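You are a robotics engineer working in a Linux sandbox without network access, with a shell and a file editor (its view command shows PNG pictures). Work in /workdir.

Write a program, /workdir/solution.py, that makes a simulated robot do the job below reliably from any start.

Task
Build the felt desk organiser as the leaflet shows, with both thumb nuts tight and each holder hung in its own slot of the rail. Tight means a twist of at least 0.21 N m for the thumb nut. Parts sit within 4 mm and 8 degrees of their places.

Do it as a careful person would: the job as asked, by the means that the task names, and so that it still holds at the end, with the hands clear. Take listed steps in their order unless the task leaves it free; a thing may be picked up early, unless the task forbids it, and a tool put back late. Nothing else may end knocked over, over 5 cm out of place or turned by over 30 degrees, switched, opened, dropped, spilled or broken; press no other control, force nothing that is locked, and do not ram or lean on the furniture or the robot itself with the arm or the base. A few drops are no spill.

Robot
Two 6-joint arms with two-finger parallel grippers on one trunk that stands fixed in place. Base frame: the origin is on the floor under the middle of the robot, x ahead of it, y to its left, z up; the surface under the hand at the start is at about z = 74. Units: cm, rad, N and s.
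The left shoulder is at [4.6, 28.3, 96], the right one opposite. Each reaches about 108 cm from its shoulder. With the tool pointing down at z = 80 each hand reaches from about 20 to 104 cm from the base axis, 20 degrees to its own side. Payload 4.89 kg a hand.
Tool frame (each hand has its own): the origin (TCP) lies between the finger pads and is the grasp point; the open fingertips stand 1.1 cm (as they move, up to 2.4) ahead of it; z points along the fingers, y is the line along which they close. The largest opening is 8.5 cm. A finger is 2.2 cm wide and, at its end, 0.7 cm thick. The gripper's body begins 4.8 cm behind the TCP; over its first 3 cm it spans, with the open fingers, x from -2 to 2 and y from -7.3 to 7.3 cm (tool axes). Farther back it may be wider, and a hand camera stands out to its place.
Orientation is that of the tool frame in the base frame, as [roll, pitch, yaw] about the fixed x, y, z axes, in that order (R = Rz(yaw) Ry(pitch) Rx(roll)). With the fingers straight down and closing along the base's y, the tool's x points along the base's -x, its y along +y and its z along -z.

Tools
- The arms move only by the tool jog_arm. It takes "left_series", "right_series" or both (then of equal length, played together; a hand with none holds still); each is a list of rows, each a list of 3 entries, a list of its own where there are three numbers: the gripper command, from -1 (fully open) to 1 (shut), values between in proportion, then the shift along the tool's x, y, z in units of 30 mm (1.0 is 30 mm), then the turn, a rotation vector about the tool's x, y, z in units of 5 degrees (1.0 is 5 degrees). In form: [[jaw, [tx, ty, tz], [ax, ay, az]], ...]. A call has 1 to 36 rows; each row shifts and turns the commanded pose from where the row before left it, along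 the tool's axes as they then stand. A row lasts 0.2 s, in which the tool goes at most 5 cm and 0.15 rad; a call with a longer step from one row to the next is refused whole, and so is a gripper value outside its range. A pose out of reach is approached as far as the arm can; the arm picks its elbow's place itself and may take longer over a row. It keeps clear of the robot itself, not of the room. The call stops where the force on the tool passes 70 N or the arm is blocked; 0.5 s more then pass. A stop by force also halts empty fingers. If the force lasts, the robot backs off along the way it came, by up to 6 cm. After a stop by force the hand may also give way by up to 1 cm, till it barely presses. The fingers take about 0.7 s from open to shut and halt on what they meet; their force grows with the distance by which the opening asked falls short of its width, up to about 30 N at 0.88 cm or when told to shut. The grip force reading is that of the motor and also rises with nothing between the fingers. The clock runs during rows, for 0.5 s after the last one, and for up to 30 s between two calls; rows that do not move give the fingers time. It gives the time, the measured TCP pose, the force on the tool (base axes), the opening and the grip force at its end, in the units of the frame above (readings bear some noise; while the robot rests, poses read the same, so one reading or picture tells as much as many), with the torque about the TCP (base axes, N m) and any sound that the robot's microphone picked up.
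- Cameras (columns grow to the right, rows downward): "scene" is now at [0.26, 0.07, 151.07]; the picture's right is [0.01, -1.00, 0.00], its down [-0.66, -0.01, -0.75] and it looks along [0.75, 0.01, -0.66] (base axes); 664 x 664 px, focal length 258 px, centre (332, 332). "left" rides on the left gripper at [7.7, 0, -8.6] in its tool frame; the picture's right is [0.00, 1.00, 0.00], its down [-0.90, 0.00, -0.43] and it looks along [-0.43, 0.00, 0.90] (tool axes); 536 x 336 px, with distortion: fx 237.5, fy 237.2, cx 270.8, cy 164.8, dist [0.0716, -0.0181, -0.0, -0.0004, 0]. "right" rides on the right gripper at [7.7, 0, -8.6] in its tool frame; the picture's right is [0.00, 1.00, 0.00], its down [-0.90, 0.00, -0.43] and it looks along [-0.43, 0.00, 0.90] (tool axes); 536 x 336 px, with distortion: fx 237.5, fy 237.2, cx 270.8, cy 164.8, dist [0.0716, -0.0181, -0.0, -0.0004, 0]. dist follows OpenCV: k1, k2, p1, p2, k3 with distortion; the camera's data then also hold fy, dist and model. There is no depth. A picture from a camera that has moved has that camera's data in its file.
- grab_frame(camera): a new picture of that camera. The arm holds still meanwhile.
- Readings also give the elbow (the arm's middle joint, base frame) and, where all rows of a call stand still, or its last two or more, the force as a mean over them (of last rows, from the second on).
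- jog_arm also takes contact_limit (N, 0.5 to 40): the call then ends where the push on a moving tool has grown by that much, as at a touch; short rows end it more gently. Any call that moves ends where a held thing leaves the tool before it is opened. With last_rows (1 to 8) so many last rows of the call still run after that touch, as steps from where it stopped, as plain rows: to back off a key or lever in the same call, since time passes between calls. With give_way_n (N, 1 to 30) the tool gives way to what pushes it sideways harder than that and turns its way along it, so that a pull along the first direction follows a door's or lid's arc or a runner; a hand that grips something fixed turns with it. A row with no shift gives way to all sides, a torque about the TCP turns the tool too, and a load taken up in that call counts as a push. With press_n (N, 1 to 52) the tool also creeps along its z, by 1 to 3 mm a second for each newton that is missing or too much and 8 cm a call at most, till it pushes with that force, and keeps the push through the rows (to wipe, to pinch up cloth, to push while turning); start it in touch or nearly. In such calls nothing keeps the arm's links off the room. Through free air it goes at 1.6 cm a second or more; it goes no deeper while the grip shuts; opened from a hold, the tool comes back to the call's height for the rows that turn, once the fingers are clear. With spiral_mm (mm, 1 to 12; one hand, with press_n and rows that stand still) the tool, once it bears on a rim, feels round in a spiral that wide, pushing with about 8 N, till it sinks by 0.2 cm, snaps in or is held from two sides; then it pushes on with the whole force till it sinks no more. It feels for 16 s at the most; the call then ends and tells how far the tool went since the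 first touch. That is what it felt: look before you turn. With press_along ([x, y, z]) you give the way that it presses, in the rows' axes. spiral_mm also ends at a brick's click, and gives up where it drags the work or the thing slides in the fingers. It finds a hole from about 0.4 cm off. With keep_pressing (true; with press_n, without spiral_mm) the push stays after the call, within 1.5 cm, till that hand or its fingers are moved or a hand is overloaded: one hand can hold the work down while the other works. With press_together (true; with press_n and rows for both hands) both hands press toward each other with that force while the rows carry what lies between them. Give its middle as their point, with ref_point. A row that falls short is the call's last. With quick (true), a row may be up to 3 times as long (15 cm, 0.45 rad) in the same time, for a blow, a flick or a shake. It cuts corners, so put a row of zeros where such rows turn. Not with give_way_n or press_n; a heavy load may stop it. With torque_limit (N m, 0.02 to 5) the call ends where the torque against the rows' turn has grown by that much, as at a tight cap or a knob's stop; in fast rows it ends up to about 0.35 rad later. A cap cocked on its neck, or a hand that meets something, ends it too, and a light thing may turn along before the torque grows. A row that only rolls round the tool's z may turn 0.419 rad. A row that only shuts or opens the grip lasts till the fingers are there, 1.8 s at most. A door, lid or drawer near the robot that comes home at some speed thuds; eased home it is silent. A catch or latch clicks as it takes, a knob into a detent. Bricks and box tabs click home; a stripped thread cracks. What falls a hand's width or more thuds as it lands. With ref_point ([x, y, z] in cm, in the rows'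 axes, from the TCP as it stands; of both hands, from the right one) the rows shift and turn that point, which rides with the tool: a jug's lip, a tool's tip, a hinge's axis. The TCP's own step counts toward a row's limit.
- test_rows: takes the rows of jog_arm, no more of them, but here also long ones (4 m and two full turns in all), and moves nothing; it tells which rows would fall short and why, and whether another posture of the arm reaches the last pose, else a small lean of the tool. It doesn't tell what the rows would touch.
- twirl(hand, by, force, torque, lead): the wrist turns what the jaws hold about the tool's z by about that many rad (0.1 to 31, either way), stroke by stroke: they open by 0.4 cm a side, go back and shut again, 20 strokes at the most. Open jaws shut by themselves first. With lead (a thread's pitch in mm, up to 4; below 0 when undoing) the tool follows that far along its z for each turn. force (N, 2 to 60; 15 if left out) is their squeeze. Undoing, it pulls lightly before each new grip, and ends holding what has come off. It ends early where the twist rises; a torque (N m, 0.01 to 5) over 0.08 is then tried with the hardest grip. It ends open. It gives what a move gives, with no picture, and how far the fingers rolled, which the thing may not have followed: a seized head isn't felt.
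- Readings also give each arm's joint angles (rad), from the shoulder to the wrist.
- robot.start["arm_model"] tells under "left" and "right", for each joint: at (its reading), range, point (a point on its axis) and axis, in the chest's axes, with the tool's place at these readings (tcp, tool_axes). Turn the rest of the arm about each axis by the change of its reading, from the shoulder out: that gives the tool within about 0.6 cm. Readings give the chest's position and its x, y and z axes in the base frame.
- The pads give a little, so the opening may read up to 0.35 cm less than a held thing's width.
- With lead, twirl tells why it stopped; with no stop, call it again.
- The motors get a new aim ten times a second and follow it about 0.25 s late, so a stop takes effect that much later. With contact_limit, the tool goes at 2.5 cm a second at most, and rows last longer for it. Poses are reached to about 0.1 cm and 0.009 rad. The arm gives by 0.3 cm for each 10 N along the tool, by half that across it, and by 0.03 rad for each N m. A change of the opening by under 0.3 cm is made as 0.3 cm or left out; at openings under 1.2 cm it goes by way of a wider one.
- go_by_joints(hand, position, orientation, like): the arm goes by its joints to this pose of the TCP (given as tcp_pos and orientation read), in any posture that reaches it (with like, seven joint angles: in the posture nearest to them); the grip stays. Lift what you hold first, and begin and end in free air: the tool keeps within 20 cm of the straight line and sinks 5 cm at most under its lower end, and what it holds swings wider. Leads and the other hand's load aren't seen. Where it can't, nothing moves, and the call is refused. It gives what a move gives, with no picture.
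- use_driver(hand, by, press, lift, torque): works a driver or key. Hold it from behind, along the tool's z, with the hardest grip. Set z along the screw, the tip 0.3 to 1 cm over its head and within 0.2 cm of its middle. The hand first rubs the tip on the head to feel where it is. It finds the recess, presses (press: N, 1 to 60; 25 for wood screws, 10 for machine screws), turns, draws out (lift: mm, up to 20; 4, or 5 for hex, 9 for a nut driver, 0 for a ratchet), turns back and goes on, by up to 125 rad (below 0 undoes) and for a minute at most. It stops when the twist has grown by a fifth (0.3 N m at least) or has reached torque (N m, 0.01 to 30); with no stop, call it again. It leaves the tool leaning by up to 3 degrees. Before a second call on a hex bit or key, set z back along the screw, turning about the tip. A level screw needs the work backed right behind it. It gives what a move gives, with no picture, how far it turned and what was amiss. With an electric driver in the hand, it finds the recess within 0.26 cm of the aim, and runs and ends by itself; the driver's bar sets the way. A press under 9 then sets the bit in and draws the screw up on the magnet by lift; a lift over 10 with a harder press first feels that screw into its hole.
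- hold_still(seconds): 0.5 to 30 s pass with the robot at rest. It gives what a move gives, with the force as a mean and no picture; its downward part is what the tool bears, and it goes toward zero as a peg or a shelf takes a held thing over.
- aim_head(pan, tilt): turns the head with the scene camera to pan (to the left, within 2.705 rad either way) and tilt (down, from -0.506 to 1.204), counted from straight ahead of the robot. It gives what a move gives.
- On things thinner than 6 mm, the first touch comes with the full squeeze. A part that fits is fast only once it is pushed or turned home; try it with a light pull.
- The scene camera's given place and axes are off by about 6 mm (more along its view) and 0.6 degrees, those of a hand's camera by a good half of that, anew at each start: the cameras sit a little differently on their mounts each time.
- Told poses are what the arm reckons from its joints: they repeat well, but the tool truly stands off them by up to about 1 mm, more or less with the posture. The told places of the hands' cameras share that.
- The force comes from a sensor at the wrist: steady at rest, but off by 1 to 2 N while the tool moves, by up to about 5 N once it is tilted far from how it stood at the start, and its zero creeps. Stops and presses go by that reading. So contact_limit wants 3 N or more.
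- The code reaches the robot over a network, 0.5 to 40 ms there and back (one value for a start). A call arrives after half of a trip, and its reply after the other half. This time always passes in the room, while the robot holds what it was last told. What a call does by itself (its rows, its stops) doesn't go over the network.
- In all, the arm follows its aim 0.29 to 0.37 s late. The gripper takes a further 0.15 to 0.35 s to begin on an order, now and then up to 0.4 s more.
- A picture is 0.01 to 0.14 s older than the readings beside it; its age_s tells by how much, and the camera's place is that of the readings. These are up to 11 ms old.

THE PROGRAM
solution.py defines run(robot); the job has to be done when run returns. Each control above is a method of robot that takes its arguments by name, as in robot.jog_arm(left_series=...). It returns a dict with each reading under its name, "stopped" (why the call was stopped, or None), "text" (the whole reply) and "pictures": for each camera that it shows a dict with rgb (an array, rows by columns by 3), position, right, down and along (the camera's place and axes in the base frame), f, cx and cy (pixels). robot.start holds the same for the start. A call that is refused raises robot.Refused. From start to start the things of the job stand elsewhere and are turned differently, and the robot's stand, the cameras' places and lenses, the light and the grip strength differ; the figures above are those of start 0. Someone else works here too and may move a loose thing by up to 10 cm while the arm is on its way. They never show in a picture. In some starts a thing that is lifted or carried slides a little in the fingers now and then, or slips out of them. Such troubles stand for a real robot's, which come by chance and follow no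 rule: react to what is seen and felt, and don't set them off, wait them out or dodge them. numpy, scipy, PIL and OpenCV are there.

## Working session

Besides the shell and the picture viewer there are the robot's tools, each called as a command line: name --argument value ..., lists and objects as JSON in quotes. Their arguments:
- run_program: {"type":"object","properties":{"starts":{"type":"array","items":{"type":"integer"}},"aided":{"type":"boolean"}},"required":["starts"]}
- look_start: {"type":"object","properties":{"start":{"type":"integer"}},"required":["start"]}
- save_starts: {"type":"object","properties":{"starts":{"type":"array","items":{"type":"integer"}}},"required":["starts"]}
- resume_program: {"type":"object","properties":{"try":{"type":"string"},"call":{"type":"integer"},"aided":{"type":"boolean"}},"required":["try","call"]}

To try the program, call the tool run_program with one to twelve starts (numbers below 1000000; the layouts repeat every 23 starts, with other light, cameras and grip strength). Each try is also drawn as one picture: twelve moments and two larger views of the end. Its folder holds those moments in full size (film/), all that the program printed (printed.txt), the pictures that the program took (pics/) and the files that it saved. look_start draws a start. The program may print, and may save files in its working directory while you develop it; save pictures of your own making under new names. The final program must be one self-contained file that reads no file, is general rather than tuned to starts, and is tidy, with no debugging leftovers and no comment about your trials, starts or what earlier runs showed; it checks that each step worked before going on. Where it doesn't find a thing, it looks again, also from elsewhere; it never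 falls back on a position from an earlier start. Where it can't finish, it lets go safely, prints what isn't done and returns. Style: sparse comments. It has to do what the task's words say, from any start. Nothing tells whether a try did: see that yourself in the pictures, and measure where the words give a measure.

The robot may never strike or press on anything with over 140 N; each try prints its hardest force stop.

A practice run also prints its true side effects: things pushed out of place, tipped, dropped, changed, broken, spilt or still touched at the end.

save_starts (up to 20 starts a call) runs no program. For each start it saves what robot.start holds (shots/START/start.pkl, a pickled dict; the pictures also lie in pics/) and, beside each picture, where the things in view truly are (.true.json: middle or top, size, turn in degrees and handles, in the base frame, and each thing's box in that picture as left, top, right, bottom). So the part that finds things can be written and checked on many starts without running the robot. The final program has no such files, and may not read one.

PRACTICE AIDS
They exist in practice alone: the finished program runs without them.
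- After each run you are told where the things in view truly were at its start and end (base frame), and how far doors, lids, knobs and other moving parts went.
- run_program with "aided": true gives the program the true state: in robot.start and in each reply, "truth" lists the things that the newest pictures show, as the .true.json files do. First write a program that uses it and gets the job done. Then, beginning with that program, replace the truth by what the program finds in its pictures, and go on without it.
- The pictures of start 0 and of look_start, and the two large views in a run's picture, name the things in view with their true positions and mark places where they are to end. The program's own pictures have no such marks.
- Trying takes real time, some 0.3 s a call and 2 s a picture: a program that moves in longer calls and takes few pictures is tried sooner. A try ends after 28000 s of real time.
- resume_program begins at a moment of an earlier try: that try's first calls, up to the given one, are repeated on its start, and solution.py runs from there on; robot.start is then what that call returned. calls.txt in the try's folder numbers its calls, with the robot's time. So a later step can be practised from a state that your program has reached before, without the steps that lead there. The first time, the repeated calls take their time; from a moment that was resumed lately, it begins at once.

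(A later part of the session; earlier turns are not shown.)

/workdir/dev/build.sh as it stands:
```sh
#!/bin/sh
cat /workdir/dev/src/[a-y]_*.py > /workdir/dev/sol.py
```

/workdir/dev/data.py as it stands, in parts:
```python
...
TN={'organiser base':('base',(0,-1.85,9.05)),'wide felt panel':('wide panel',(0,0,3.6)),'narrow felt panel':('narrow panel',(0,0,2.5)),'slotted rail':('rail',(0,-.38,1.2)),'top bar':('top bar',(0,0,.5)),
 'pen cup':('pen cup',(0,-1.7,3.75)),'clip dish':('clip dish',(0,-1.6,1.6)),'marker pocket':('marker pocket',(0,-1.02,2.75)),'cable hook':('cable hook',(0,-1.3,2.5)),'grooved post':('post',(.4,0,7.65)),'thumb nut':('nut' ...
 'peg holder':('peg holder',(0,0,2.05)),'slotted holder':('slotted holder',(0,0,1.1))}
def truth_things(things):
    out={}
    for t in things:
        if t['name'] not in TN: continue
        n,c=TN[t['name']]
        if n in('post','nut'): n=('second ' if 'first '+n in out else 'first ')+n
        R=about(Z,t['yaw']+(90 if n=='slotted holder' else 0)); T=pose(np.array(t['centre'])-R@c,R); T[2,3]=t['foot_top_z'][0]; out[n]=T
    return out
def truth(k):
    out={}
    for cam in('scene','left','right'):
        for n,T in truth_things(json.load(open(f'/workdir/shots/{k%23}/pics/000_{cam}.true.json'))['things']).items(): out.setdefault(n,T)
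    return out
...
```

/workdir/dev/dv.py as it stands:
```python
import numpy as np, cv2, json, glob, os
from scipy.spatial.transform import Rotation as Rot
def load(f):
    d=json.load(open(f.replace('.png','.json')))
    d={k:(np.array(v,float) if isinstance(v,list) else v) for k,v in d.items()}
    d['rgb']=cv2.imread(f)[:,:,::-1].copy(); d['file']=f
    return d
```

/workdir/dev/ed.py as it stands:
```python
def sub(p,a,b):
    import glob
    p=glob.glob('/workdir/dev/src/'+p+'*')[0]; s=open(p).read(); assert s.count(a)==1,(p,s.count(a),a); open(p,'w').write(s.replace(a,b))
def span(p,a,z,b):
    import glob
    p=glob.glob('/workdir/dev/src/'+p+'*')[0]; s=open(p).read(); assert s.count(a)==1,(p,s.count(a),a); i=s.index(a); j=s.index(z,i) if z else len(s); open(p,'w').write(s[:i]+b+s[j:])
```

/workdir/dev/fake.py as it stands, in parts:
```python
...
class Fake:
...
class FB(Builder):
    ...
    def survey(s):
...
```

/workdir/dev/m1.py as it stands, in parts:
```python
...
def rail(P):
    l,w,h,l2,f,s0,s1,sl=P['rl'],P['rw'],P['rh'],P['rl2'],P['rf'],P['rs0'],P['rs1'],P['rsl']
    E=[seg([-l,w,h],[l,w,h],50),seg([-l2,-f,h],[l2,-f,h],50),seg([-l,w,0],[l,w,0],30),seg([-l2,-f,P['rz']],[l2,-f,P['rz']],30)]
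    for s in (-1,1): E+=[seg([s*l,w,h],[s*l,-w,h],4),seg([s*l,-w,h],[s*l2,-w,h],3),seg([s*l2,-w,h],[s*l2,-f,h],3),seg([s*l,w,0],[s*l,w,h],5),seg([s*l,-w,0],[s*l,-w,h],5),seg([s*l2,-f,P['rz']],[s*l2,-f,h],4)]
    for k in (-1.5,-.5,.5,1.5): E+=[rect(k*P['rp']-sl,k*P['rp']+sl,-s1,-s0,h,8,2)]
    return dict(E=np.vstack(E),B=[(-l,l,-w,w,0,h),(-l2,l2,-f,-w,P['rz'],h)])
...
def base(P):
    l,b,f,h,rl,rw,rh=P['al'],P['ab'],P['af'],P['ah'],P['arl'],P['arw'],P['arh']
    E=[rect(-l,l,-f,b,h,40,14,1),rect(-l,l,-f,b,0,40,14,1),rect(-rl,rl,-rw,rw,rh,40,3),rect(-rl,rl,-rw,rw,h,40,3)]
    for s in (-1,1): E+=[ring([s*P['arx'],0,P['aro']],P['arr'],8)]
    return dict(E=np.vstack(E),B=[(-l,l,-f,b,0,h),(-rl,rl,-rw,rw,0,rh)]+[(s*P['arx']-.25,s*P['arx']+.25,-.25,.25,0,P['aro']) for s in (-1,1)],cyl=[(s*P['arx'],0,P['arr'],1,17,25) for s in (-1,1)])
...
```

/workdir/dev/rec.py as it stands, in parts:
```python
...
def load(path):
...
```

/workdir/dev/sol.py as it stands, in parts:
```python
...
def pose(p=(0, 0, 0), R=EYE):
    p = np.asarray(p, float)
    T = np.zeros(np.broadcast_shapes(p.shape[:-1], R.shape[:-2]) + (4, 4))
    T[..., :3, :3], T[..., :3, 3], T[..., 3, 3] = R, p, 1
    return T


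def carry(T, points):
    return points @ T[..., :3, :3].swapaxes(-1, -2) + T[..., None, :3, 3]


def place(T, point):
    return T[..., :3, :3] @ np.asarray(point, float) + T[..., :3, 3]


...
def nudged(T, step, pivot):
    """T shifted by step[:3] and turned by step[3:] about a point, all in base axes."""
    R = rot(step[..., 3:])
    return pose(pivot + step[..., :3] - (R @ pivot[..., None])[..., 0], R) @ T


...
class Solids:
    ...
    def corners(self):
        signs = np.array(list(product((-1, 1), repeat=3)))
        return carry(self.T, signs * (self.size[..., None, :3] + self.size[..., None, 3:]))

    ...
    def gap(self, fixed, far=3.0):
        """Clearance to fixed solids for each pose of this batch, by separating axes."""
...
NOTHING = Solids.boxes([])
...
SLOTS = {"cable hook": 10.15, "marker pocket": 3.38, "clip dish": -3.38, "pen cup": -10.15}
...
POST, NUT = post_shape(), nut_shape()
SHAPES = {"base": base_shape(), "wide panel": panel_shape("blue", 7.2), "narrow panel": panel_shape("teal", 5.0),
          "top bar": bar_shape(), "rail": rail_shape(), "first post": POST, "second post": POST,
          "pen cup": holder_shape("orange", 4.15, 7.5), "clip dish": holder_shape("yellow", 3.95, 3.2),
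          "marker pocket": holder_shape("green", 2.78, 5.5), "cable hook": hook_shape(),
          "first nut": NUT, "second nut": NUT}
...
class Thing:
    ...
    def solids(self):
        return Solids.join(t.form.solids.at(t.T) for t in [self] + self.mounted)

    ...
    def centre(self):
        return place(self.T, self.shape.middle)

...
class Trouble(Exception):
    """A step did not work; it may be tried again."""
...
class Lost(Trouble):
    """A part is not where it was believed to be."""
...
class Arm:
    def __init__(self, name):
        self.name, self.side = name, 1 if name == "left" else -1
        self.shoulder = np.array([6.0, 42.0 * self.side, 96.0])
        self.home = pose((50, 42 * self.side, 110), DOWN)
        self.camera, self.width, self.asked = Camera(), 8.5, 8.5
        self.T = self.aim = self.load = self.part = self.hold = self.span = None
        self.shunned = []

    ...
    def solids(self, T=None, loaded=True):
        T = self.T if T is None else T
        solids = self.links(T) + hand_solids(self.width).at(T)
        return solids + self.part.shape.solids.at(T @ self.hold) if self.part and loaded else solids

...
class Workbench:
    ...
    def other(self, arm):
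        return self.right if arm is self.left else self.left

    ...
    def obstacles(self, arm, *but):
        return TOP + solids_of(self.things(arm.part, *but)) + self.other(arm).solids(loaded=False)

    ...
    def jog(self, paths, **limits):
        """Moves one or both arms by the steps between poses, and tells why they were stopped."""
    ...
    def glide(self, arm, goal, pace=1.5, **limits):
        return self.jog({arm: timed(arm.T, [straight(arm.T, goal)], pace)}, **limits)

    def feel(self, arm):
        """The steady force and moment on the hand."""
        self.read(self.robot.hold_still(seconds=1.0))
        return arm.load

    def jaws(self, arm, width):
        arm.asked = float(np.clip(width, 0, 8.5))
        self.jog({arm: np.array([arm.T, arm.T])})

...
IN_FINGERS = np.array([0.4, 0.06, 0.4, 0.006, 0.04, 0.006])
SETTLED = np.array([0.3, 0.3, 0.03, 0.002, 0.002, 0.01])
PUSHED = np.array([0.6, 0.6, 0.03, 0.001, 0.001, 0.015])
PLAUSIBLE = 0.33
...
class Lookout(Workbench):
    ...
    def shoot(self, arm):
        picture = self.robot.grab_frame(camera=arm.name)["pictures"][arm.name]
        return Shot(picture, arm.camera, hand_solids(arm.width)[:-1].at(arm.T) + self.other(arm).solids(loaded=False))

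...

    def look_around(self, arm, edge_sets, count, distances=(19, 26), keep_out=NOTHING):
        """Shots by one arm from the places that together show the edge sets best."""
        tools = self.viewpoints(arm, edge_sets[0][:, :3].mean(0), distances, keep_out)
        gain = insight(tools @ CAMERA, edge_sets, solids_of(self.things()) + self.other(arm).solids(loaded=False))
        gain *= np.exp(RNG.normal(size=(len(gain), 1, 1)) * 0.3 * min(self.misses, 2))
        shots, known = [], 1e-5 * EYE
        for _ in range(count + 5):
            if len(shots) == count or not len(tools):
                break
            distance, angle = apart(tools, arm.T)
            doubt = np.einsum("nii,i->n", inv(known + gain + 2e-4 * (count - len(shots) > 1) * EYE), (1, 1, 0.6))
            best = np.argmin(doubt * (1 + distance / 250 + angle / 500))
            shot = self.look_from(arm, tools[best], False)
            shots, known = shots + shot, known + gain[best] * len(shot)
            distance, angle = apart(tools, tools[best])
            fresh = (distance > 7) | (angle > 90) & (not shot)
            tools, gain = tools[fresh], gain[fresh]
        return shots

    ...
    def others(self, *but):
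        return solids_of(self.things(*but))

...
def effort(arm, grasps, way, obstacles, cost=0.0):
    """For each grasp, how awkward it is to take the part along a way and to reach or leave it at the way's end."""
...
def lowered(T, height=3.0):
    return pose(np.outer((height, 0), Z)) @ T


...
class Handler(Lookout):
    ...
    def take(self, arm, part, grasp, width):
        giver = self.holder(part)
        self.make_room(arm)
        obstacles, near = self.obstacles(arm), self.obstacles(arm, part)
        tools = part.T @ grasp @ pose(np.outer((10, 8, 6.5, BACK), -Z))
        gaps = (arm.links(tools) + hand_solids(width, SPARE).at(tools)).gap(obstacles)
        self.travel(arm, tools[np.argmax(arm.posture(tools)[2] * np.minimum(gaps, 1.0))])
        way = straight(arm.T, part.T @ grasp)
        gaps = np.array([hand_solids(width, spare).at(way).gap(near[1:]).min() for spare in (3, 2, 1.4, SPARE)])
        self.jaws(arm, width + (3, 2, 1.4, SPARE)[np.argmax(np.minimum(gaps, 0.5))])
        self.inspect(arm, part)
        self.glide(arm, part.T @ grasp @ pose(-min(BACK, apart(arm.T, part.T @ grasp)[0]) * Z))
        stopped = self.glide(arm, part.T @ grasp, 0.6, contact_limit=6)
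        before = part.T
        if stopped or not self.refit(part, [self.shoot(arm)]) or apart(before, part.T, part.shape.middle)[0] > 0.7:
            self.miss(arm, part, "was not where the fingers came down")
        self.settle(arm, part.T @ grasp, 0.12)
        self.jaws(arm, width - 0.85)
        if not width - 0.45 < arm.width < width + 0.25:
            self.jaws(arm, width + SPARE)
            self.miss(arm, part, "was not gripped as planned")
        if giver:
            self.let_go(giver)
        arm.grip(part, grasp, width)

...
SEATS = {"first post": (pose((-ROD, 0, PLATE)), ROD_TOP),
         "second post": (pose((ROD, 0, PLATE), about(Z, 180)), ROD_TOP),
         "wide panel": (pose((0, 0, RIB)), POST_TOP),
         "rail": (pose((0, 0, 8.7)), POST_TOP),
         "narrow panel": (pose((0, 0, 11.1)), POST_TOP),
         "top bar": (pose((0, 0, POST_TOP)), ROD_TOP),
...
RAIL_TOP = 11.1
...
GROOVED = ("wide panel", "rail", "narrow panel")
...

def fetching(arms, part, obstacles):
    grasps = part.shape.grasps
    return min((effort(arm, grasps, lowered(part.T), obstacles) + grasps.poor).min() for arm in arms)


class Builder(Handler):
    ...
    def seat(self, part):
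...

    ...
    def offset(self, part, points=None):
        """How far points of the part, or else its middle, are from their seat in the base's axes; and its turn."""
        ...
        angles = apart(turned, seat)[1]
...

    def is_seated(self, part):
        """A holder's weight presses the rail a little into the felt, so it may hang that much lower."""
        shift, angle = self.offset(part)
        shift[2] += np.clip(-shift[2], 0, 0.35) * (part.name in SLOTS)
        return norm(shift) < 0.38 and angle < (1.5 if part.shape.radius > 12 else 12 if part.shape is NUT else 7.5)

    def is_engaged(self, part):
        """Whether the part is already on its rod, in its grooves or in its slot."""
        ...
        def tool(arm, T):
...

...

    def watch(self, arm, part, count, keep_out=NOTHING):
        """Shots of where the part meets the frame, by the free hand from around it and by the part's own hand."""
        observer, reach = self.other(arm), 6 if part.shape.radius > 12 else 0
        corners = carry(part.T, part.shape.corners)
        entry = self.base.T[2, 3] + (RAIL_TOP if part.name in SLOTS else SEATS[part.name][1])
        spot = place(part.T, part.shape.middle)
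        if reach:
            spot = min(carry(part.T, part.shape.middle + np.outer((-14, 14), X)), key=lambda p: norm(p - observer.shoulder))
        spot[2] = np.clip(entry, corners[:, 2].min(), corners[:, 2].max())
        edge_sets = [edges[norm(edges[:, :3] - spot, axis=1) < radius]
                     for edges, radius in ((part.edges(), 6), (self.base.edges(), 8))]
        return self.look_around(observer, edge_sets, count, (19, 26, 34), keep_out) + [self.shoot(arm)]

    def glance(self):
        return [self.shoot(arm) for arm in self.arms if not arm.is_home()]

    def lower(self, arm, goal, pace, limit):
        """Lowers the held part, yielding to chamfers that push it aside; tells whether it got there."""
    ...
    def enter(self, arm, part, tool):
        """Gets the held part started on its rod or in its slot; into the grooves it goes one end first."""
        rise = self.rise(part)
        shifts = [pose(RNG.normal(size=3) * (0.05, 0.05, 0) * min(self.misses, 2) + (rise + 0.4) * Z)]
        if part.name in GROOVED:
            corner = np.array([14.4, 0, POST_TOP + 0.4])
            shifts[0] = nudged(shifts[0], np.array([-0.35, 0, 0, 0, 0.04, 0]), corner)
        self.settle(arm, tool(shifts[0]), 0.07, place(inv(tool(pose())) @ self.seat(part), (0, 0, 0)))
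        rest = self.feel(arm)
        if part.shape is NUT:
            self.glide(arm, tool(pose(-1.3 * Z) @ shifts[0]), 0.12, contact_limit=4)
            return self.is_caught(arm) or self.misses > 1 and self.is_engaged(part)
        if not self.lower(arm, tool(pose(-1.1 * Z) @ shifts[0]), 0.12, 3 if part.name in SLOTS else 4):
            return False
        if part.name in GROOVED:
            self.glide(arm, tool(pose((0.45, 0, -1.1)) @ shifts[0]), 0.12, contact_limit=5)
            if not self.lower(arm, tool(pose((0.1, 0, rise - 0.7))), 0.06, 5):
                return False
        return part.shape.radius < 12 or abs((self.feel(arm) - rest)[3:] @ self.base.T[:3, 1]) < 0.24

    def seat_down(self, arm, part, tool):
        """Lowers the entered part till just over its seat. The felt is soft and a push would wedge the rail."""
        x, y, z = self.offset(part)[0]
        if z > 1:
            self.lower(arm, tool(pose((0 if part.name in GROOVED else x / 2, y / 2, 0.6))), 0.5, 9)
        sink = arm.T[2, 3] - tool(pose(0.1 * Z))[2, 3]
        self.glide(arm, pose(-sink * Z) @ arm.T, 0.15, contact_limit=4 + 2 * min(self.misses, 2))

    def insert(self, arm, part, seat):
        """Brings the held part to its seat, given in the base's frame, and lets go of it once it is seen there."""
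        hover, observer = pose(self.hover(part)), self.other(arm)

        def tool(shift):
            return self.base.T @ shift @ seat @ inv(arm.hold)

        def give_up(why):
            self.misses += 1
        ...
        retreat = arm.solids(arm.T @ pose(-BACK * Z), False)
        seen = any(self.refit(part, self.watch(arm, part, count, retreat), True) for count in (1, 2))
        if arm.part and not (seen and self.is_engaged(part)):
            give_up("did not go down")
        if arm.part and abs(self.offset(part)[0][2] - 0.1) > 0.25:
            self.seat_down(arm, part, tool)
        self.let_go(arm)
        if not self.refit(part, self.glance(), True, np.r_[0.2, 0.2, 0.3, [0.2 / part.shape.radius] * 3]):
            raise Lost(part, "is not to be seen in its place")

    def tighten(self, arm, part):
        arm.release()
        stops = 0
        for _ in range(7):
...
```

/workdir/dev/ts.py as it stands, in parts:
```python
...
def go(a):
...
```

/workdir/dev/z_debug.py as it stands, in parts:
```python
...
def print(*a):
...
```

resume_program --try "021_start32" --call 336 --aided true

```text
start 32: the program ran to its end; ended at 842 s after 150 calls; force stops 0; side effects: org bar is still touched; picture: runs/022_start32/film.png
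truly, at the start (base frame, cm): organiser base middle [86.9, -6.1, 83.0], turned 76.0 degrees; grooved post middle [96.0, -34.5, 83.4], turned -69.0 degrees; grooved post middle [98.4, -40.5, 83.4], turned -69.0 degrees; wide felt panel middle [83.0, 30.2, 78.4], turned 4.0 degrees; narrow felt panel middle [83.3, 25.7, 77.3], turned 4.0 degrees; slotted rail middle [83.7, 20.8, 76.0], turned 4.0 degrees; top bar middle [87.1, 14.6, 74.5], turned 0.0 degrees; pen cup middle [100.9, -22.5, 77.7], turned -5.0 degrees; clip dish middle [70.4, -10.1, 75.6], turned 81.0 degrees; marker pocket middle [71.3, 3.9, 76.7], turned 3.0 degrees; cable hook middle [70.6, -29.2, 76.5], turned 71.0 degrees; thumb nut middle [76.1, -42.7, 74.8], turned -51.0 degrees; thumb nut middle [81.2, -32.7, 74.8], turned -144.0 degrees; slotted holder middle [83.3, 25.7, 75.1], turned -86.0 degrees
truly, at the end (base frame, cm): organiser base middle [74.6, -7.9, 83.0], turned 91.0 degrees; grooved post middle [73.2, -23.0, 82.5], turned 92.0 degrees; grooved post middle [72.4, 7.2, 82.5], turned -89.0 degrees; wide felt panel middle [72.8, -7.9, 79.1], turned 91.0 degrees; narrow felt panel middle [72.8, -7.9, 87.6], turned 91.0 degrees; slotted rail middle [73.2, -7.8, 83.9], turned 91.0 degrees; top bar middle [72.9, -8.0, 91.2], turned 91.0 degrees; pen cup middle [100.9, -22.5, 77.7], turned -5.0 degrees; clip dish middle [86.8, -45.4, 75.6], turned 30.0 degrees; marker pocket middle [69.3, -36.4, 76.7], turned -60.0 degrees; cable hook middle [70.6, -29.2, 76.5], turned 71.0 degrees; thumb nut middle [76.1, -42.7, 74.8], turned -51.0 degrees; thumb nut middle [81.2, -32.7, 74.8], turned -144.0 degrees; slotted holder middle [83.3, 25.9, 75.1], turned -86.0 degrees; peg holder middle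 [97.1, -37.4, 76.0], turned -69.0 degrees
150 Not done: top bar, first nut, second nut, cable hook, marker pocket, clip dish, pen cup
calls 150 clock 842 wall 434 cpu 2 MB 152
```

```bash
cd /workdir; grep -E "DROP|WIG|refit" runs/022_start32/log.txt | cut -c1-220
```

```text
# 6 refit top bar n1 seen [0.69] moved [-0.03, 0.0, 0.0] 0.4deg err[-0.18, 0.03, 0.05] yaw91.3/91.0 tilt0.0/0
# 9 refit top bar n1 seen [0.68] moved [0.04, 0.0, 0.0] 0.0deg err[-0.13, 0.03, 0.05] yaw91.3/91.0 tilt0.0/0
# 16 DROP 0 0 0 at [-0.0, -0.02, 0.27] F0 [-1.5, -3.7, -2.1] [-0.08, -0.11, 0.0] -> z -0.02 F [-0.9, -3.3, 0.2] [-0.01, -0.08, 0.0] True
# 20    WIG False -0.34 [-0.7, -3.2, -1.4] [-0.02, -0.05, 0.01] then False -0.48 [-0.7, -2.8, 0.3] [-0.11, -0.05, 0.0]
# 26 DROP 0 -0.1 0 at [-0.0, -0.1, 0.29] F0 [0.2, -0.3, -0.6] [0.05, 0.01, -0.0] -> z -0.32 F [-0.6, -0.1, -0.4] [0.02, -0.12, 0.0] False
# 32 DROP 0 -0.2 0 at [0.0, -0.21, 0.29] F0 [-0.5, 0.2, -0.9] [0.09, -0.12, -0.01] -> z 0.15 F [-0.8, 0.2, -1.2] [-0.01, -0.14, 0.0] True
# 36    WIG False -0.12 [-1.3, 2.7, -0.5] [0.14, -0.1, 0.02] then False -0.55 [-0.3, 2.9, 0.8] [0.16, -0.11, 0.01]
# 42 DROP 0 -0.3 0 at [0.03, -0.24, 0.3] F0 [-0.2, 5.9, -2.0] [0.17, -0.08, 0.02] -> z 0.22 F [0.2, 6.1, -2.0] [0.14, -0.08, 0.02] True
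# 46    WIG False -0.02 [-2.1, 5.8, -0.0] [0.17, -0.1, 0.01] then True -0.03 [-2.3, 5.8, 0.2] [0.15, -0.09, 0.03]
# 52 DROP 0 -0.4 0 at [-0.01, -0.36, 0.34] F0 [-0.2, 6.4, -1.3] [0.18, -0.25, 0.03] -> z 0.1 F [0.4, 6.3, -0.2] [0.2, -0.04, 0.02] True
# 56    WIG False 0.03 [0.6, 7.7, 3.0] [0.26, -0.11, 0.02] then True 0.02 [-2.4, 6.8, 0.7] [0.23, -0.13, 0.02]
# 62 DROP 0 0.1 0 at [-0.0, -0.04, 0.35] F0 [-0.7, -3.8, -0.5] [-0.02, -0.05, -0.02] -> z -0.02 F [-0.6, -3.9, 0.4] [-0.0, -0.06, 0.0] True
# 66    WIG False -0.02 [-0.2, -2.9, 5.1] [0.07, -0.02, -0.01] then True -0.02 [-0.5, -3.7, -0.2] [0.05, 0.01, -0.0]
# 72 DROP 0.15 -0.15 0 at [0.02, -0.06, 0.34] F0 [-7.8, 1.3, -1.2] [0.1, 0.15, 0.03] -> z 0.31 F [-8.0, -0.7, 0.4] [0.08, 0.16, 0.04] True
# 76    WIG False 0.04 [-8.4, -2.1, 0.3] [0.0, 0.04, -0.0] then True -0.02 [-7.7, 0.2, 0.1] [0.01, 0.16, 0.01]
# 82 DROP -0.15 -0.15 0 at [-0.02, -0.22, 0.41] F0 [-0.2, 1.8, -1.1] [0.05, -0.04, -0.18] -> z -0.21 F [0.3, -0.2, 0.6] [0.1, 0.17, -0.06] False
# 86    WIG False -0.61 [-0.6, 0.3, -0.6] [0.06, -0.11, -0.1] then False -0.6 [-0.7, 0.2, -0.5] [0.08, -0.13, -0.11]
# 92 DROP 0.25 -0.15 0 at [0.05, -0.13, 0.35] F0 [-11.0, -1.9, -0.1] [0.07, -0.05, 0.12] -> z 0.3 F [-0.8, -0.8, -1.6] [0.11, -0.09, -0.02] True
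# 96    WIG False 0.01 [-2.9, -0.5, -0.2] [0.02, -0.06, -0.08] then False -0.54 [-0.7, -0.2, 0.0] [0.05, -0.15, -0.01]
# 102 DROP -0.25 -0.15 0 at [-0.16, -0.19, 0.29] F0 [2.7, -1.1, -0.7] [0.15, -0.09, -0.14] -> z -0.02 F [2.9, -1.0, 1.0] [0.23, -0.2, -0.04] True
# 106    WIG False -0.03 [3.4, 0.0, 6.0] [0.14, -0.12, -0.03] then True -0.03 [3.0, -0.7, 1.4] [0.09, -0.12, -0.04]
# 112 DROP 0 -0.15 0.008 at [0.04, -0.13, 0.34] F0 [-1.6, -1.1, -0.8] [0.15, -0.16, -0.02] -> z -0.03 F [-0.7, -1.1, -0.1] [0.14, -0.23, -0.05] True
# 116    WIG False -0.33 [-0.5, -0.1, -0.8] [0.15, -0.11, -0.12] then False -0.54 [-0.7, -0.3, -0.4] [0.11, -0.12, -0.06]
# 122 DROP 0 -0.15 -0.008 at [0.02, -0.13, 0.24] F0 [-0.5, -1.1, -0.5] [0.07, -0.09, 0.21] -> z -0.03 F [0.3, -0.3, 0.6] [0.08, 0.06, 0.21] True
# 126    WIG False -0.29 [-0.2, -1.5, -0.5] [0.08, -0.07, 0.13] then False -0.62 [-0.1, 0.2, -0.1] [-0.01, -0.04, 0.13]
# 132 DROP 0.15 0 0 at [0.04, -0.04, 0.36] F0 [-6.0, -3.0, -0.6] [0.15, -0.04, -0.17] -> z 0.06 F [-6.8, -2.5, -0.7] [0.09, -0.12, 0.02] True
# 136    WIG False -0.03 [-6.4, -1.3, 2.9] [0.12, -0.2, 0.02] then True -0.02 [-6.9, -2.0, -0.4] [0.12, -0.15, 0.03]
# 142 DROP -0.15 -0.3 0 at [-0.15, -0.27, 0.35] F0 [0.2, 2.6, -0.8] [0.22, -0.18, 0.01] -> z 0.02 F [0.4, 2.4, 0.2] [0.21, -0.02, 0.0] True
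# 146    WIG False -0.22 [-0.0, 2.7, -0.0] [0.19, -0.19, 0.01] then False -0.53 [-0.0, 2.3, 0.9] [0.22, -0.17, -0.01]
# 150 refit top bar n2 seen [0.72, 0.79] moved [-0.12, 0.03, 0.07] 0.2deg err[-0.12, 0.03, 0.05] yaw91.4/91.0 tilt0.6/1 base moved [0.04, 0.03, 0.0] 0.07deg err[0.01, 0.13, 0.05] yaw91.5/91.0 tilt0.1/0 off [-0.16, 0.0, 0
```

```bash
cd /workdir/dev; python - <<'E'
from ed import *
span('g_','    def watch(self','    def glance(self','''    def watch(self, arm, part, count, keep_out=NOTHING):
        """Shots of where the part meets the frame, by the free hand from around it and by the part's own hand."""
        observer, edges, spot = self.other(arm), part.edges(), part.centre()
        if part.shape.radius > 12:
            ends = carry(part.T, part.shape.middle + np.outer((-14, 14), X))
            if self.is_engaged(part):
                edge_sets = [edges, self.base.edges()] + [near(edges, end, 8) for end in ends]
                return self.look_around(observer, edge_sets, count, (24, 32), keep_out, 5.0) + [self.shoot(arm)]
            spot = min(ends, key=lambda end: norm(end - observer.shoulder))
        entry = self.base.T[2, 3] + (RAIL_TOP if part.name in SLOTS else SEATS[part.name][1])
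        spot[2] = np.clip(entry, edges[:, 2].min(), edges[:, 2].max())
        edge_sets = [near(edges, spot, 6), near(self.base.edges(), spot, 8)]
        return self.look_around(observer, edge_sets, count, (19, 26, 34), keep_out) + [self.shoot(arm)]

''')
sub('g_','''def fetching(''','''def near(edges, spot, radius):
    return edges[norm(edges[:, :3] - spot, axis=1) < radius]


def fetching(''')
sub('e_','def look_around(self, arm, edge_sets, count, distances=(19, 26), keep_out=NOTHING):','def look_around(self, arm, edge_sets, count, distances, keep_out=NOTHING, height_weight=0.6):')
sub('e_','''            doubt = np.einsum("nii,i->n", inv(known + gain + 2e-4 * (count - len(shots) > 1) * EYE), (1, 1, 0.6))
''','''            to_come = 2e-4 * (count - len(shots) > 1) * EYE
            doubt = np.einsum("nii,i->n", inv(known + gain + to_come), (1, 1, height_weight))
''')
sub('f_','''        obstacles, near = self.obstacles(arm), self.obstacles(arm, part)
''','''        obstacles, around = self.obstacles(arm), self.others(part) + self.other(arm).solids(loaded=False)
''')
sub('f_','.gap(near[1:])','.gap(around)')
sub('f_','''        self.jaws(arm, width - 0.85)
''','''        arm.free_load = arm.load
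        self.jaws(arm, width - 0.85)
''')
sub('d_','self.T = self.aim = self.load = self.part','self.T = self.aim = self.load = self.free_load = self.part')
sub('g_','''        rest = self.feel(arm)
        if part.shape is NUT:''','''        arm.free_load = self.feel(arm)
        if part.shape is NUT:''')
sub('g_','abs((self.feel(arm) - rest)[3:] @ self.base.T[:3, 1]) < 0.24','abs((self.feel(arm) - arm.free_load)[3:] @ self.base.T[:3, 1]) < 0.24')
span('g_','    def seat_down(self','    def insert(self','''    def joggle(self, arm):
        """Eases the held part off the step that a rod has below its thread."""
        self.glide(arm, pose(0.08 * Z) @ arm.T)
        for _ in range(4):
            push = (self.feel(arm) - arm.free_load) * (1, 1, 0, 0, 0, 1)
            if norm(push[:3]) < 1.5 and abs(push[5]) < 0.12:
                break
            self.glide(arm, nudged(arm.T, push * (0.03, 0.03, 0, 0, 0, 0.025), arm.T[:3, 3]))
        t = np.linspace(0, 2 * np.pi, 37)
        shifts = np.c_[0.13 * np.sin(2 * t), 0.2 * np.sin(5 * t), -0.06 * t] @ self.base.T[:3, :3].T
        self.jog({arm: pose(shifts) @ arm.T}, contact_limit=15)

    def seat_down(self, arm, part, tool):
        """Lowers the entered part till just over its seat. The felt is soft and a push would wedge the rail."""
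        x, y, z = self.offset(part)[0]
        if z > 1.5:
            self.lower(arm, tool(pose((0 if part.name in GROOVED else x / 2, y / 2, 0.6))), 0.5, 9)
        height = tool(pose(0.1 * Z))[2, 3]
        for attempt in range(4):
            self.glide(arm, pose((height - arm.T[2, 3]) * Z) @ arm.T, 0.15, contact_limit=4 + min(self.misses, 4))
            if part.name in GROOVED or part.name in SLOTS or arm.T[2, 3] < height + 0.2 or attempt == 3:
                break
            self.joggle(arm)

''')
sub('g_','''            raise Lost(part, "is not to be seen in its place")
''','''            raise Lost(part, "is not to be seen in its place")
        if not self.is_seated(part):
            self.misses += 1
            raise Trouble(f"the {part.name} is not yet in its place")
''')
sub('g_','''        return norm(shift) < 0.38 and angle < (1.5 if part.shape.radius > 12 else 12 if part.shape is NUT else 7.5)''',
'''        tilt = 1.5 if part.shape.radius > 12 else 12 if part.shape is NUT else 7.5
        return max(norm(shift) / 0.38, angle / tilt) < 1 + 0.1 * np.clip(self.misses - 2, 0, 5)''')
E
sh build.sh; export OMP_NUM_THREADS=1 OPENBLAS_NUM_THREADS=1; timeout 280 python reg.py '021_start28/refit_*,021_start35/refit_*,021_start32/refit_0[0-3]*' q by; sed -i 's/^SETTLED = .*/SETTLED = np.array([0.3, 0.3, 0.001, 1e-4, 1e-4, 0.01])/; s/^PUSHED = .*/PUSHED = np.array([0.6, 0.6, 0.001, 1e-4, 1e-4, 0.015])/' sol.py;  timeout 280 python reg.py '021_start28/refit_*,021_start35/refit_*,021_start32/refit_0[0-3]*' q by
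```

```text
base,held (0, 0) 114 rms  0.08  0.11  0.07  0.07  0.00 mean -0.01  0.02  0.03  0.03  0.00 big 5
base,held (1, 1) 72 rms  0.09  0.11  0.10  0.12  0.16 mean -0.01  0.08  0.02  0.05  0.14 big 7
base,held (1, 0) 44 rms  0.08  0.10  0.11  0.15  0.17 mean -0.02  0.09  0.05  0.08  0.16 big 6
base,held (0, 1) 8 rms  0.05  0.12  0.11  0.04  0.00 mean  0.02  0.06  0.08 -0.00  0.00 big 0
cpu 0.12
  cable hook     4 mean -0.02  0.16  0.03 -0.09  0.14 sd  0.05  0.07  0.08  0.07  0.05
  clip dish      4 mean -0.01  0.09  0.09 -0.03  0.13 sd  0.06  0.01  0.04  0.04  0.07
  marker pocket  4 mean  0.00  0.11  0.07 -0.04  0.11 sd  0.01  0.10  0.04  0.04  0.08
  narrow panel   8 mean -0.02  0.07 -0.06  0.06  0.12 sd  0.16  0.07  0.11  0.13  0.09
  nut            4 mean  0.02  0.11  0.01  0.00  0.13 sd  0.09  0.03  0.04  0.00  0.07
  pen cup        4 mean -0.03  0.01  0.10 -0.03  0.09 sd  0.04  0.07  0.01  0.06  0.05
  post           12 mean  0.00  0.07 -0.00  0.02  0.12 sd  0.05  0.08  0.07  0.01  0.07
  rail           6 mean -0.01  0.06  0.03  0.13  0.14 sd  0.08  0.05  0.04  0.15  0.07
  top bar        18 mean -0.02  0.10  0.03  0.08  0.18 sd  0.06  0.04  0.05  0.07  0.07
  wide panel     8 mean -0.00  0.06 -0.01  0.16  0.12 sd  0.13  0.05  0.20  0.12  0.07
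base,held (0, 0) 114 rms  0.08  0.11  0.07  0.07  0.00 mean -0.01  0.02  0.03  0.03  0.00 big 5
base,held (1, 1) 72 rms  0.09  0.11  0.09  0.11  0.16 mean -0.01  0.08  0.02  0.04  0.14 big 5
base,held (1, 0) 44 rms  0.06  0.10  0.11  0.14  0.17 mean -0.02  0.09  0.04  0.08  0.16 big 6
base,held (0, 1) 8 rms  0.05  0.12  0.11  0.04  0.00 mean  0.02  0.06  0.08 -0.00  0.00 big 0
cpu 0.13
  cable hook     4 mean -0.02  0.16  0.02 -0.09  0.14 sd  0.05  0.07  0.08  0.07  0.05
  clip dish      4 mean -0.01  0.09  0.10 -0.03  0.13 sd  0.06  0.01  0.03  0.05  0.07
  marker pocket  4 mean  0.00  0.11  0.07 -0.04  0.11 sd  0.01  0.10  0.04  0.04  0.08
  narrow panel   8 mean -0.05  0.08 -0.03  0.05  0.12 sd  0.15  0.10  0.08  0.14  0.09
  nut            4 mean  0.03  0.11  0.01  0.00  0.13 sd  0.09  0.03  0.04  0.00  0.06
  pen cup        4 mean -0.03 -0.01  0.09 -0.03  0.11 sd  0.04  0.08  0.01  0.06  0.04
  post           12 mean  0.00  0.07 -0.00  0.02  0.12 sd  0.05  0.08  0.07  0.01  0.07
  rail           6 mean -0.01  0.06  0.02  0.12  0.14 sd  0.08  0.05  0.05  0.14  0.07
  top bar        18 mean -0.02  0.10  0.03  0.07  0.18 sd  0.06  0.04  0.04  0.07  0.07
  wide panel     8 mean  0.00  0.06  0.01  0.14  0.12 sd  0.14  0.05  0.17  0.12  0.07
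```

```bash
cd /workdir/dev; python - <<'E'
from ed import *
sub('e_','SETTLED = np.array([0.3, 0.3, 0.03, 0.002, 0.002, 0.01])','SETTLED = np.array([0.3, 0.3, 0.001, 1e-4, 1e-4, 0.01])')
sub('e_','PUSHED = np.array([0.6, 0.6, 0.03, 0.001, 0.001, 0.015])','PUSHED = np.array([0.6, 0.6, 0.001, 1e-4, 1e-4, 0.015])')
E
sh build.sh; export OMP_NUM_THREADS=1 OPENBLAS_NUM_THREADS=1; python - <<'E'
from data import *
for d in sorted(glob.glob('/workdir/runs/0[12]*')):
    out={}
    for f in sorted(glob.glob(d+'/refit_*.pkl'))[::2]:
        st=pickle.load(open(f,'rb'))
        if not st.get('truth'): continue
        tr=truth_things(st['truth'])
        if 'base' not in tr: continue
        for n in st['mounted']:
            if n in('top bar','wide panel','narrow panel') and n in tr:
                t=[t for t in st['truth'] if TN.get(t['name'],[0])[0]==n][0]
                out.setdefault(n,[]).append(place(inv(tr['base']),t['centre'])[:2])
    if out: print(d[-12:],{n:np.mean(v,0).round(2).tolist() for n,v in out.items()})
E
```

```text
s/015_start4 {'wide panel': [0.1, -0.02], 'narrow panel': [0.09, -0.1], 'top bar': [-0.01, -0.05]}
s/015_start5 {'wide panel': [0.2, -0.13]}
s/019_start4 {'wide panel': [0.09, -0.05], 'narrow panel': [0.09, -0.15], 'top bar': [-0.01, -0.05]}
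/021_start26 {'wide panel': [0.07, 0.05], 'narrow panel': [-0.04, -0.05], 'top bar': [-0.04, -0.05]}
/021_start28 {'wide panel': [0.02, -0.15], 'narrow panel': [0.01, -0.14], 'top bar': [-0.07, -0.14]}
/021_start32 {'wide panel': [0.04, 0.02], 'narrow panel': [0.02, -0.05], 'top bar': [0.06, -0.03]}
/021_start35 {'wide panel': [0.14, -0.03], 'narrow panel': [0.06, -0.13], 'top bar': [0.04, -0.05]}
/022_start32 {'wide panel': [0.03, -0.05], 'narrow panel': [0.03, -0.05]}
```

```bash
cd /workdir/dev; export OMP_NUM_THREADS=1 OPENBLAS_NUM_THREADS=1; python - <<'E'
from fake import *
for k in range(23):
    r=Fake(k); b=FB(r,k); sol.print=lambda *a:None
    b.overview=lambda:[0]*12
    b.survey()
    out=''
    for p in b.parts.values():
        if p is b.base: continue
        g=p.shape.grasps
        c=[(effort(a,g,lowered(p.T),b.others(p))+g.poor).min() for a in b.arms]
        if min(c)>4: out+=f' {p.name} {p.centre().round(0)} yaw {np.degrees(np.arctan2(p.T[1,0],p.T[0,0])):.0f} {np.round(c,1)};'
    print(k,out)
E
ls ../shots/7/pics
```

```text
0 
1 
2 
3  rail [102.  26.  76.] yaw 0 [5.4 inf];
4 
5  pen cup [ 99. -24.  78.] yaw -174 [inf inf];
6 
7  cable hook [ 98. -29.  76.] yaw -167 [inf inf];
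8 
9 
10  top bar [89. 15. 74.] yaw -175 [inf inf];
11 
12 
13 
14 
15  cable hook [101. -17.  76.] yaw -52 [ inf 28.6];
16 
17 
18 
19 
20 
21 
22 
000_left.json
000_left.png
000_left.true.json
000_right.json
000_right.png
000_right.true.json
000_scene.json
000_scene.png
000_scene.true.json
```

look_start --start 7

```text
clock: 0.0
left_tcp_pos: [52.02, 20.82, 107.24]
left_orientation: [-3.141, 0.0, 3.141]
left_ft_force: [0.0, 0.0, 0.0]
left_moment: [0.0, 0.0, 0.0]
left_opening: 8.5
left_grip_force: 0.1
left_joint angles: [0.162, 0.007, 0.0, 1.745, 1.752, 1.571, 0.162]
left_elbow: [6.17, 41.32, 138.5]
right_tcp_pos: [69.05, -29.75, 99.05]
right_orientation: [-3.141, 0.0, 3.141]
right_ft_force: [0.0, 0.0, 0.0]
right_moment: [0.0, 0.0, 0.0]
right_opening: 8.5
right_grip_force: 0.1
right_joint angles: [-0.017, 0.375, 0.0, 1.513, 1.888, 1.571, -0.017]
right_elbow: [21.61, -41.59, 135.51]
chest position: [0.01, 0.0, 96.01]
chest axes: [[1.0, -0.0004, 0.0], [0.0004, 1.0, 0.0], [0.0, 0.0, 1.0]]
head pan, tilt: [-0.079, 0.576]
pictures: runs/023_start7/pics/000_scene.png, runs/023_start7/pics/000_right.png, runs/023_start7/pics/000_left.png
```

```bash
cd /workdir/dev; cat t7.py; export OMP_NUM_THREADS=1 OPENBLAS_NUM_THREADS=1; python - <<'E'
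from fake import *
for k in (5,7,10,15,3):
    tr=truth(k)
    print(k,{n:(place(T,SHAPES[n].middle if n in SHAPES else (0,0,0))[:2].round(0).tolist(),round(np.degrees(np.arctan2(T[1,0],T[0,0])))) for n,T in tr.items()})
E
ls ../runs | tr '\n' ' '
```

```text
from rec import *
def topview(s,extra=(),sc=7):
    im=np.zeros((66*sc,134*sc,3),np.uint8); 
    im[:]=cv2.resize(np.uint8(s.table*60+np.minimum(s.bare.astype('f4'),3)*25),(134*sc,66*sc))[...,None]
    def poly(sol_,col,th=-1):
        for c in sol_.corners(): 
            h=cv2.convexHull(np.int32((c[:,1::-1]-CORNER[1::-1])*sc)); cv2.fillConvexPoly(im,h,col) if th<0 else cv2.polylines(im,[h],True,col,th)
    for t in s.things(): poly(t.solids(),(200,120,0) if t in s.fixtures else (0,180,255))
    for x in extra: poly(x,(255,0,0),1)
    return im[::-1,::-1]
if __name__=='__main__':
    s,_,_,st=load('021_start35/st_0040.pkl')
    site=s.choose_site(); print(site[:2,3], s.base.T[:2,3])
    show([topview(s,[s.base.shape.solids.at(site)])],1)
5 {'base': ([81.0, -13.0], -78), 'first post': ([88.0, -35.0], -90), 'second post': ([88.0, -42.0], -90), 'wide panel': ([84.0, 26.0], 8), 'narrow panel': ([85.0, 22.0], 8), 'rail': ([85.0, 17.0], 8), 'top bar': ([83.0, 9.0], -3), 'pen cup': ([99.0, -24.0], -174), 'clip dish': ([66.0, -21.0], 35), 'marker pocket': ([96.0, -15.0], -127), 'cable hook': ([73.0, -37.0], 146), 'first nut': ([78.0, -39.0], 10), 'second nut': ([83.0, -51.0], 171), 'slotted holder': ([85.0, 22.0], 8), 'peg holder': ([88.0, -38.0], -90)}
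7 {'base': ([89.0, -1.0], -87), 'first post': ([83.0, -30.0], -89), 'second post': ([83.0, -36.0], -89), 'wide panel': ([88.0, 35.0], 9), 'narrow panel': ([89.0, 31.0], 9), 'rail': ([91.0, 26.0], 9), 'top bar': ([79.0, 20.0], -1), 'pen cup': ([87.0, -47.0], -90), 'clip dish': ([65.0, 13.0], -23), 'marker pocket': ([73.0, -1.0], -138), 'cable hook': ([98.0, -29.0], -167), 'first nut': ([77.0, -37.0], -88), 'second nut': ([70.0, -16.0], 164), 'peg holder': ([83.0, -33.0], -89)}
10 {'base': ([94.0, -8.0], 65), 'first post': ([90.0, -31.0], -88), 'second post': ([90.0, -38.0], -88), 'wide panel': ([86.0, 31.0], -9), 'narrow panel': ([85.0, 27.0], -9), 'rail': ([83.0, 17.0], -176), 'top bar': ([89.0, 15.0], -175), 'pen cup': ([75.0, -30.0], 131), 'clip dish': ([73.0, 8.0], -91), 'marker pocket': ([70.0, 1.0], -174), 'cable hook': ([76.0, -11.0], 37), 'first nut': ([73.0, -21.0], -84), 'second nut': ([88.0, -47.0], -143), 'peg holder': ([90.0, -34.0], -88), 'slotted holder': ([85.0, 27.0], -9)}
15 {'base': ([88.0, -6.0], -86), 'first post': ([94.0, -28.0], -92), 'second post': ([94.0, -34.0], -92), 'wide panel': ([89.0, 32.0], 0), 'narrow panel': ([89.0, 27.0], 0), 'rail': ([89.0, 22.0], 0), 'top bar': ([90.0, 15.0], 1), 'pen cup': ([73.0, -40.0], 90), 'clip dish': ([72.0, -2.0], -161), 'marker pocket': ([75.0, -27.0], 76), 'cable hook': ([101.0, -17.0], -52), 'first nut': ([82.0, -35.0], -13), 'second nut': ([74.0, -19.0], 118), 'peg holder': ([94.0, -31.0], -92), 'slotted holder': ([89.0, 27.0], 0)}
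3 {'base': ([88.0, -2.0], -89), 'first post': ([95.0, -28.0], -89), 'second post': ([95.0, -35.0], -89), 'wide panel': ([90.0, 36.0], 0), 'narrow panel': ([90.0, 31.0], 0), 'rail': ([102.0, 26.0], 0), 'top bar': ([85.0, 21.0], 0), 'pen cup': ([77.0, 6.0], -9), 'clip dish': ([65.0, 6.0], -74), 'marker pocket': ([75.0, -15.0], 52), 'cable hook': ([74.0, -8.0], -88), 'first nut': ([69.0, -24.0], -177), 'second nut': ([92.0, -43.0], -5), 'slotted holder': ([90.0, 31.0], 0), 'peg holder': ([95.0, -31.0], -89)}
003_start0 004_start0 005_start0 006_start0 006_start1 006_start13 006_start14 006_start16 006_start18 006_start2 006_start20 006_start22 006_start4 006_start6 006_start8 007_start1 007_start10 007_start11 007_start12 007_start17 007_start18 007_start21 007_start3 007_start5 007_start7 008_start0 009_start0 010_start0 011_start0 012_start0 013_start0 014_start0 015_start1 015_start4 015_start5 016_start0 017_start0 018_start4 019_start4 020_start0 021_start23 021_start24 021_start26 021_start28 021_start32 021_start35 022_start32 023_start7 
```

View /workdir/runs/023_start7/pics/000_scene.png

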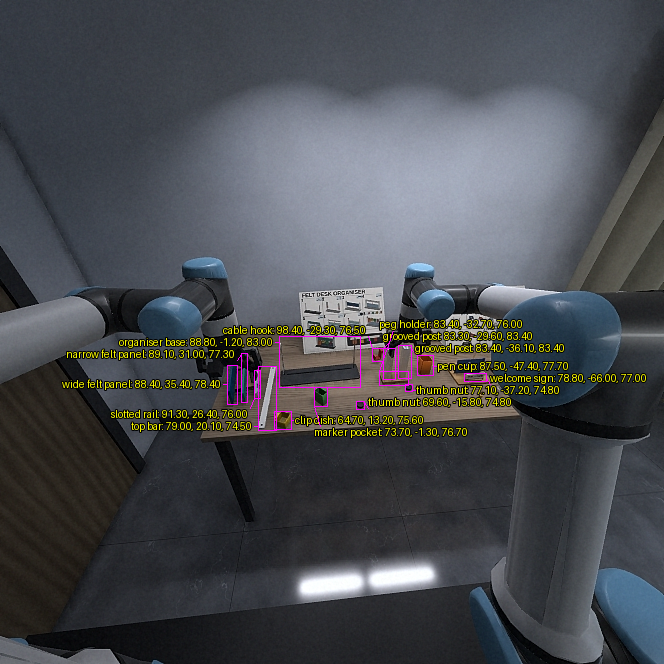

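```bash
cd /workdir/dev; export OMP_NUM_THREADS=1 OPENBLAS_NUM_THREADS=1; cat > real.py <<'E'
# real.py: surveys of recorded overview pictures, cached as states
from ts import *
import os
RUNS={0:'006_start0',1:'006_start1',2:'006_start2',3:'007_start3',4:'006_start4',5:'007_start5',6:'006_start6',7:'007_start7',8:'006_start8',10:'007_start10',11:'007_start11',12:'007_start12',13:'006_start13',14:'006_start14',16:'006_start16',17:'007_start17',18:'006_start18',20:'006_start20',21:'007_start21',22:'006_start22',9:'021_start32'}
if __name__=='__main__':
  for k in map(int,sys.argv[1:]):
    b=go(RUNS[k])
    pickle.dump(dict(table=b.table,bare=b.bare,fixtures=[(t.name,t.T,[tuple(np.c_[t.shape.corners.min(0),t.shape.corners.max(0)].ravel())]) for t in b.fixtures],parts={n:p.T for n,p in b.parts.items()}),open(f'/workdir/dev/real/{k}.pkl','wb'))
E
mkdir -p real; (timeout 570 python real.py 7 5 10 3 0 1 2 4 6 8 > f1.txt 2>&1 & timeout 570 python real.py 11 12 13 14 16 17 18 20 21 22 9 > f2.txt 2>&1; wait); cat f1.txt f2.txt
```

```text
007_start7 ['leaf', 'leaf', 'peg ', 'slot', 'stra'] [[-0.01, -0.2, -0.7], [-0.31, 0.11, -0.19]] 43 s  []
007_start5 ['leaf', 'peg ', 'slot', 'stra'] [[0.16, 0.59, 0.42], [-0.14, 0.06, -0.37]] 50 s pen cup 0.65 !!![ 0.28 -0.13  0.  ],0;  []
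007_start10 ['leaf', 'leaf', 'peg ', 'slot', 'stra', 'stra', 'stra', 'stra'] [[0.11, 0.39, 0.43], [0.0, 0.51, -0.31]] 42 s  []
007_start3 ['leaf', 'leaf', 'peg ', 'slot', 'stra', 'stra'] [[0.26, -0.24, -0.42], [-0.21, -0.37, -1.04]] 46 s rail 0.65 !!![0.27 0.11 0.68],0;  []
006_start0 ['leaf', 'slot', 'stra', 'stra', 'stra'] [[0.26, 0.2, -0.26], [0.1, 0.14, -0.46]] 46 s wide panel 0.65 !!![-0.17  0.21 -0.22],0; narrow panel 0.53; first post 0.27 !!![ 7.95 20.94 -8.37],177; second post 0.33 !!![ 8.44 28.5  -6.14],120; second nut 0.50 !!![ 21.99 -15.3    4.62],90;  []
006_start1 ['leaf', 'stra', 'stra'] [[0.53, -0.31, 0.18], [0.46, 0.32, -0.18]] 46 s rail 0.31 !!![ 34.67 -64.35   0.93],172; first post 0.00 !!![ 2.01  0.18 -1.69],13; second post 0.00 !!![ 2.66 -0.01 -1.78],13;  ['LOST wide panel', 'LOST narrow panel']
006_start2 ['stra', 'stra', 'stra', 'stra'] [[0.08, -0.02, -0.34], [-0.22, -0.11, -0.09]] 55 s base 0.42 !!![ 0.96  9.   -0.  ],0; top bar 0.26 !!![ 25.46 -15.73   0.  ],83; rail 0.30 !!![ 34.95 -37.88  -1.23],174; first post 0.33 !!![-0.03 10.52 -1.82],6; second post 0.25 !!![22.16 18.79 -7.46],176;  ['LOST wide panel', 'LOST narrow panel']
006_start4 ['leaf', 'slot', 'stra'] [[-0.04, 0.32, -0.03], [0.33, -0.09, -0.44]] 58 s narrow panel 0.54; rail 0.53; first post 0.28 !!![17.55 27.73 -7.94],173; second post 0.26 !!![18.41 18.54 -7.  ],115;  []
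006_start6 ['leaf', 'slot', 'stra', 'stra', 'stra', 'stra'] [[-0.18, 0.3, -0.29], [-0.06, 0.34, 0.22]] 45 s base 0.35 !!![-3.65 -1.78  4.6 ],99; first post 0.42 !!![16.33 18.63 -8.3 ],178; second post 0.25 !!![ -3.38 -13.7   -2.02],176; marker pocket 0.46;  []
006_start8 ['leaf', 'stra', 'stra', 'stra'] [[-0.02, -0.21, 0.05], [-0.1, 0.34, -0.37]] 59 s base 0.38 !!![-3.56 -0.22  4.6 ],99; rail 0.00 !!![ 27.02 -28.35  -0.57],86; first post 0.24 !!![ 0.09 -0.06 -1.18],0; second post 0.25 !!![ 9.11 12.42  1.45],23; clip dish 0.37 !!![ 0.08 -0.01  0.  ],180; marker pocket 0.32 !!![-0.13  0.42  0.  ],143;  ['LOST wide panel', 'LOST narrow panel']
007_start11 ['leaf', 'leaf', 'peg ', 'slot', 'stra'] [[0.34, -0.26, 0.16], [-0.27, -0.01, -0.53]] 54 s  []
007_start12 ['leaf', 'leaf', 'peg ', 'slot', 'stra', 'stra', 'stra', 'stra', 'stra'] [[0.34, 0.1, -0.1], [0.11, 0.05, -0.67]] 47 s second nut 0.42 !!![-13.14 -49.2    0.  ],6;  []
006_start13 ['leaf', 'slot', 'stra', 'stra', 'stra', 'stra', 'stra'] [[0.39, 0.39, -0.76], [0.02, 0.13, -0.61]] 48 s wide panel 0.60 !!![ 0.09  0.12 -0.26],0; narrow panel 0.51; first post 0.29 !!![10.23 17.38 -8.17],90; second post 0.18 !!![ 4.8  35.93 -0.66],109; cable hook 0.55;  ['LOST marker pocket']
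006_start14 ['leaf', 'slot', 'stra', 'stra', 'stra', 'stra'] [[0.07, 0.07, -0.08], [-0.08, -0.16, -0.07]] 44 s narrow panel 0.50; second post 0.35 !!![15.49  6.62 -7.98],90;  []
006_start16 ['leaf', 'stra', 'stra'] [[-0.11, 0.01, 0.02], [-0.21, 0.35, 0.54]] 48 s wide panel 0.59 !!![-2.98 -0.14 -0.33],0; narrow panel 0.49 !!![ 0.61 -0.03 -0.8 ],0; first post 0.00 !!![16.58  9.45 -8.78],110; second post 0.29 !!![15.89  9.89 -5.11],92;  []
007_start17 ['leaf', 'peg ', 'slot', 'stra'] [[0.32, -0.08, -0.32], [-0.24, 0.27, -0.08]] 50 s  []
006_start18 ['leaf', 'stra', 'stra'] [[0.06, -0.09, 0.1], [-0.05, 0.25, -0.6]] 59 s base 0.53 !!![-0.27 -3.57 -0.  ],0; top bar 0.45 !!![ 21.53 -29.57   1.86],89; rail 0.36 !!![ 13.46 -36.45   1.62],88; first post 0.37 !!![ 5.27 38.87 -3.36],143; second post 0.28 !!![-26.91  43.59  -1.63],177;  ['LOST wide panel', 'LOST narrow panel']
006_start20 ['leaf', 'slot', 'stra', 'stra', 'stra', 'stra', 'stra'] [[0.33, 0.28, 0.22], [0.02, -0.28, -0.05]] 59 s narrow panel 0.54; rail 0.56 !!![-6.87  0.09  0.03],0; first post 0.23 !!![11.96 74.55 -7.89],101; second post 0.30 !!![15.91 75.2  -6.68],166;  []
007_start21 ['leaf', 'leaf', 'peg ', 'slot', 'stra', 'stra', 'stra'] [[0.17, -0.08, -0.27], [-0.44, 0.03, 0.08]] 50 s  []
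006_start22 ['leaf', 'slot', 'stra', 'stra', 'stra'] [[0.05, 0.16, 0.3], [-0.06, 0.07, -0.24]] 44 s narrow panel 0.49; second post 0.34 !!![21.32 14.71 -8.14],177; marker pocket 0.47;  []
021_start32 ['leaf', 'leaf', 'peg ', 'slot', 'stra'] [[0.03, 0.15, -0.12], [0.02, -0.25, -0.22]] 49 s  []
```

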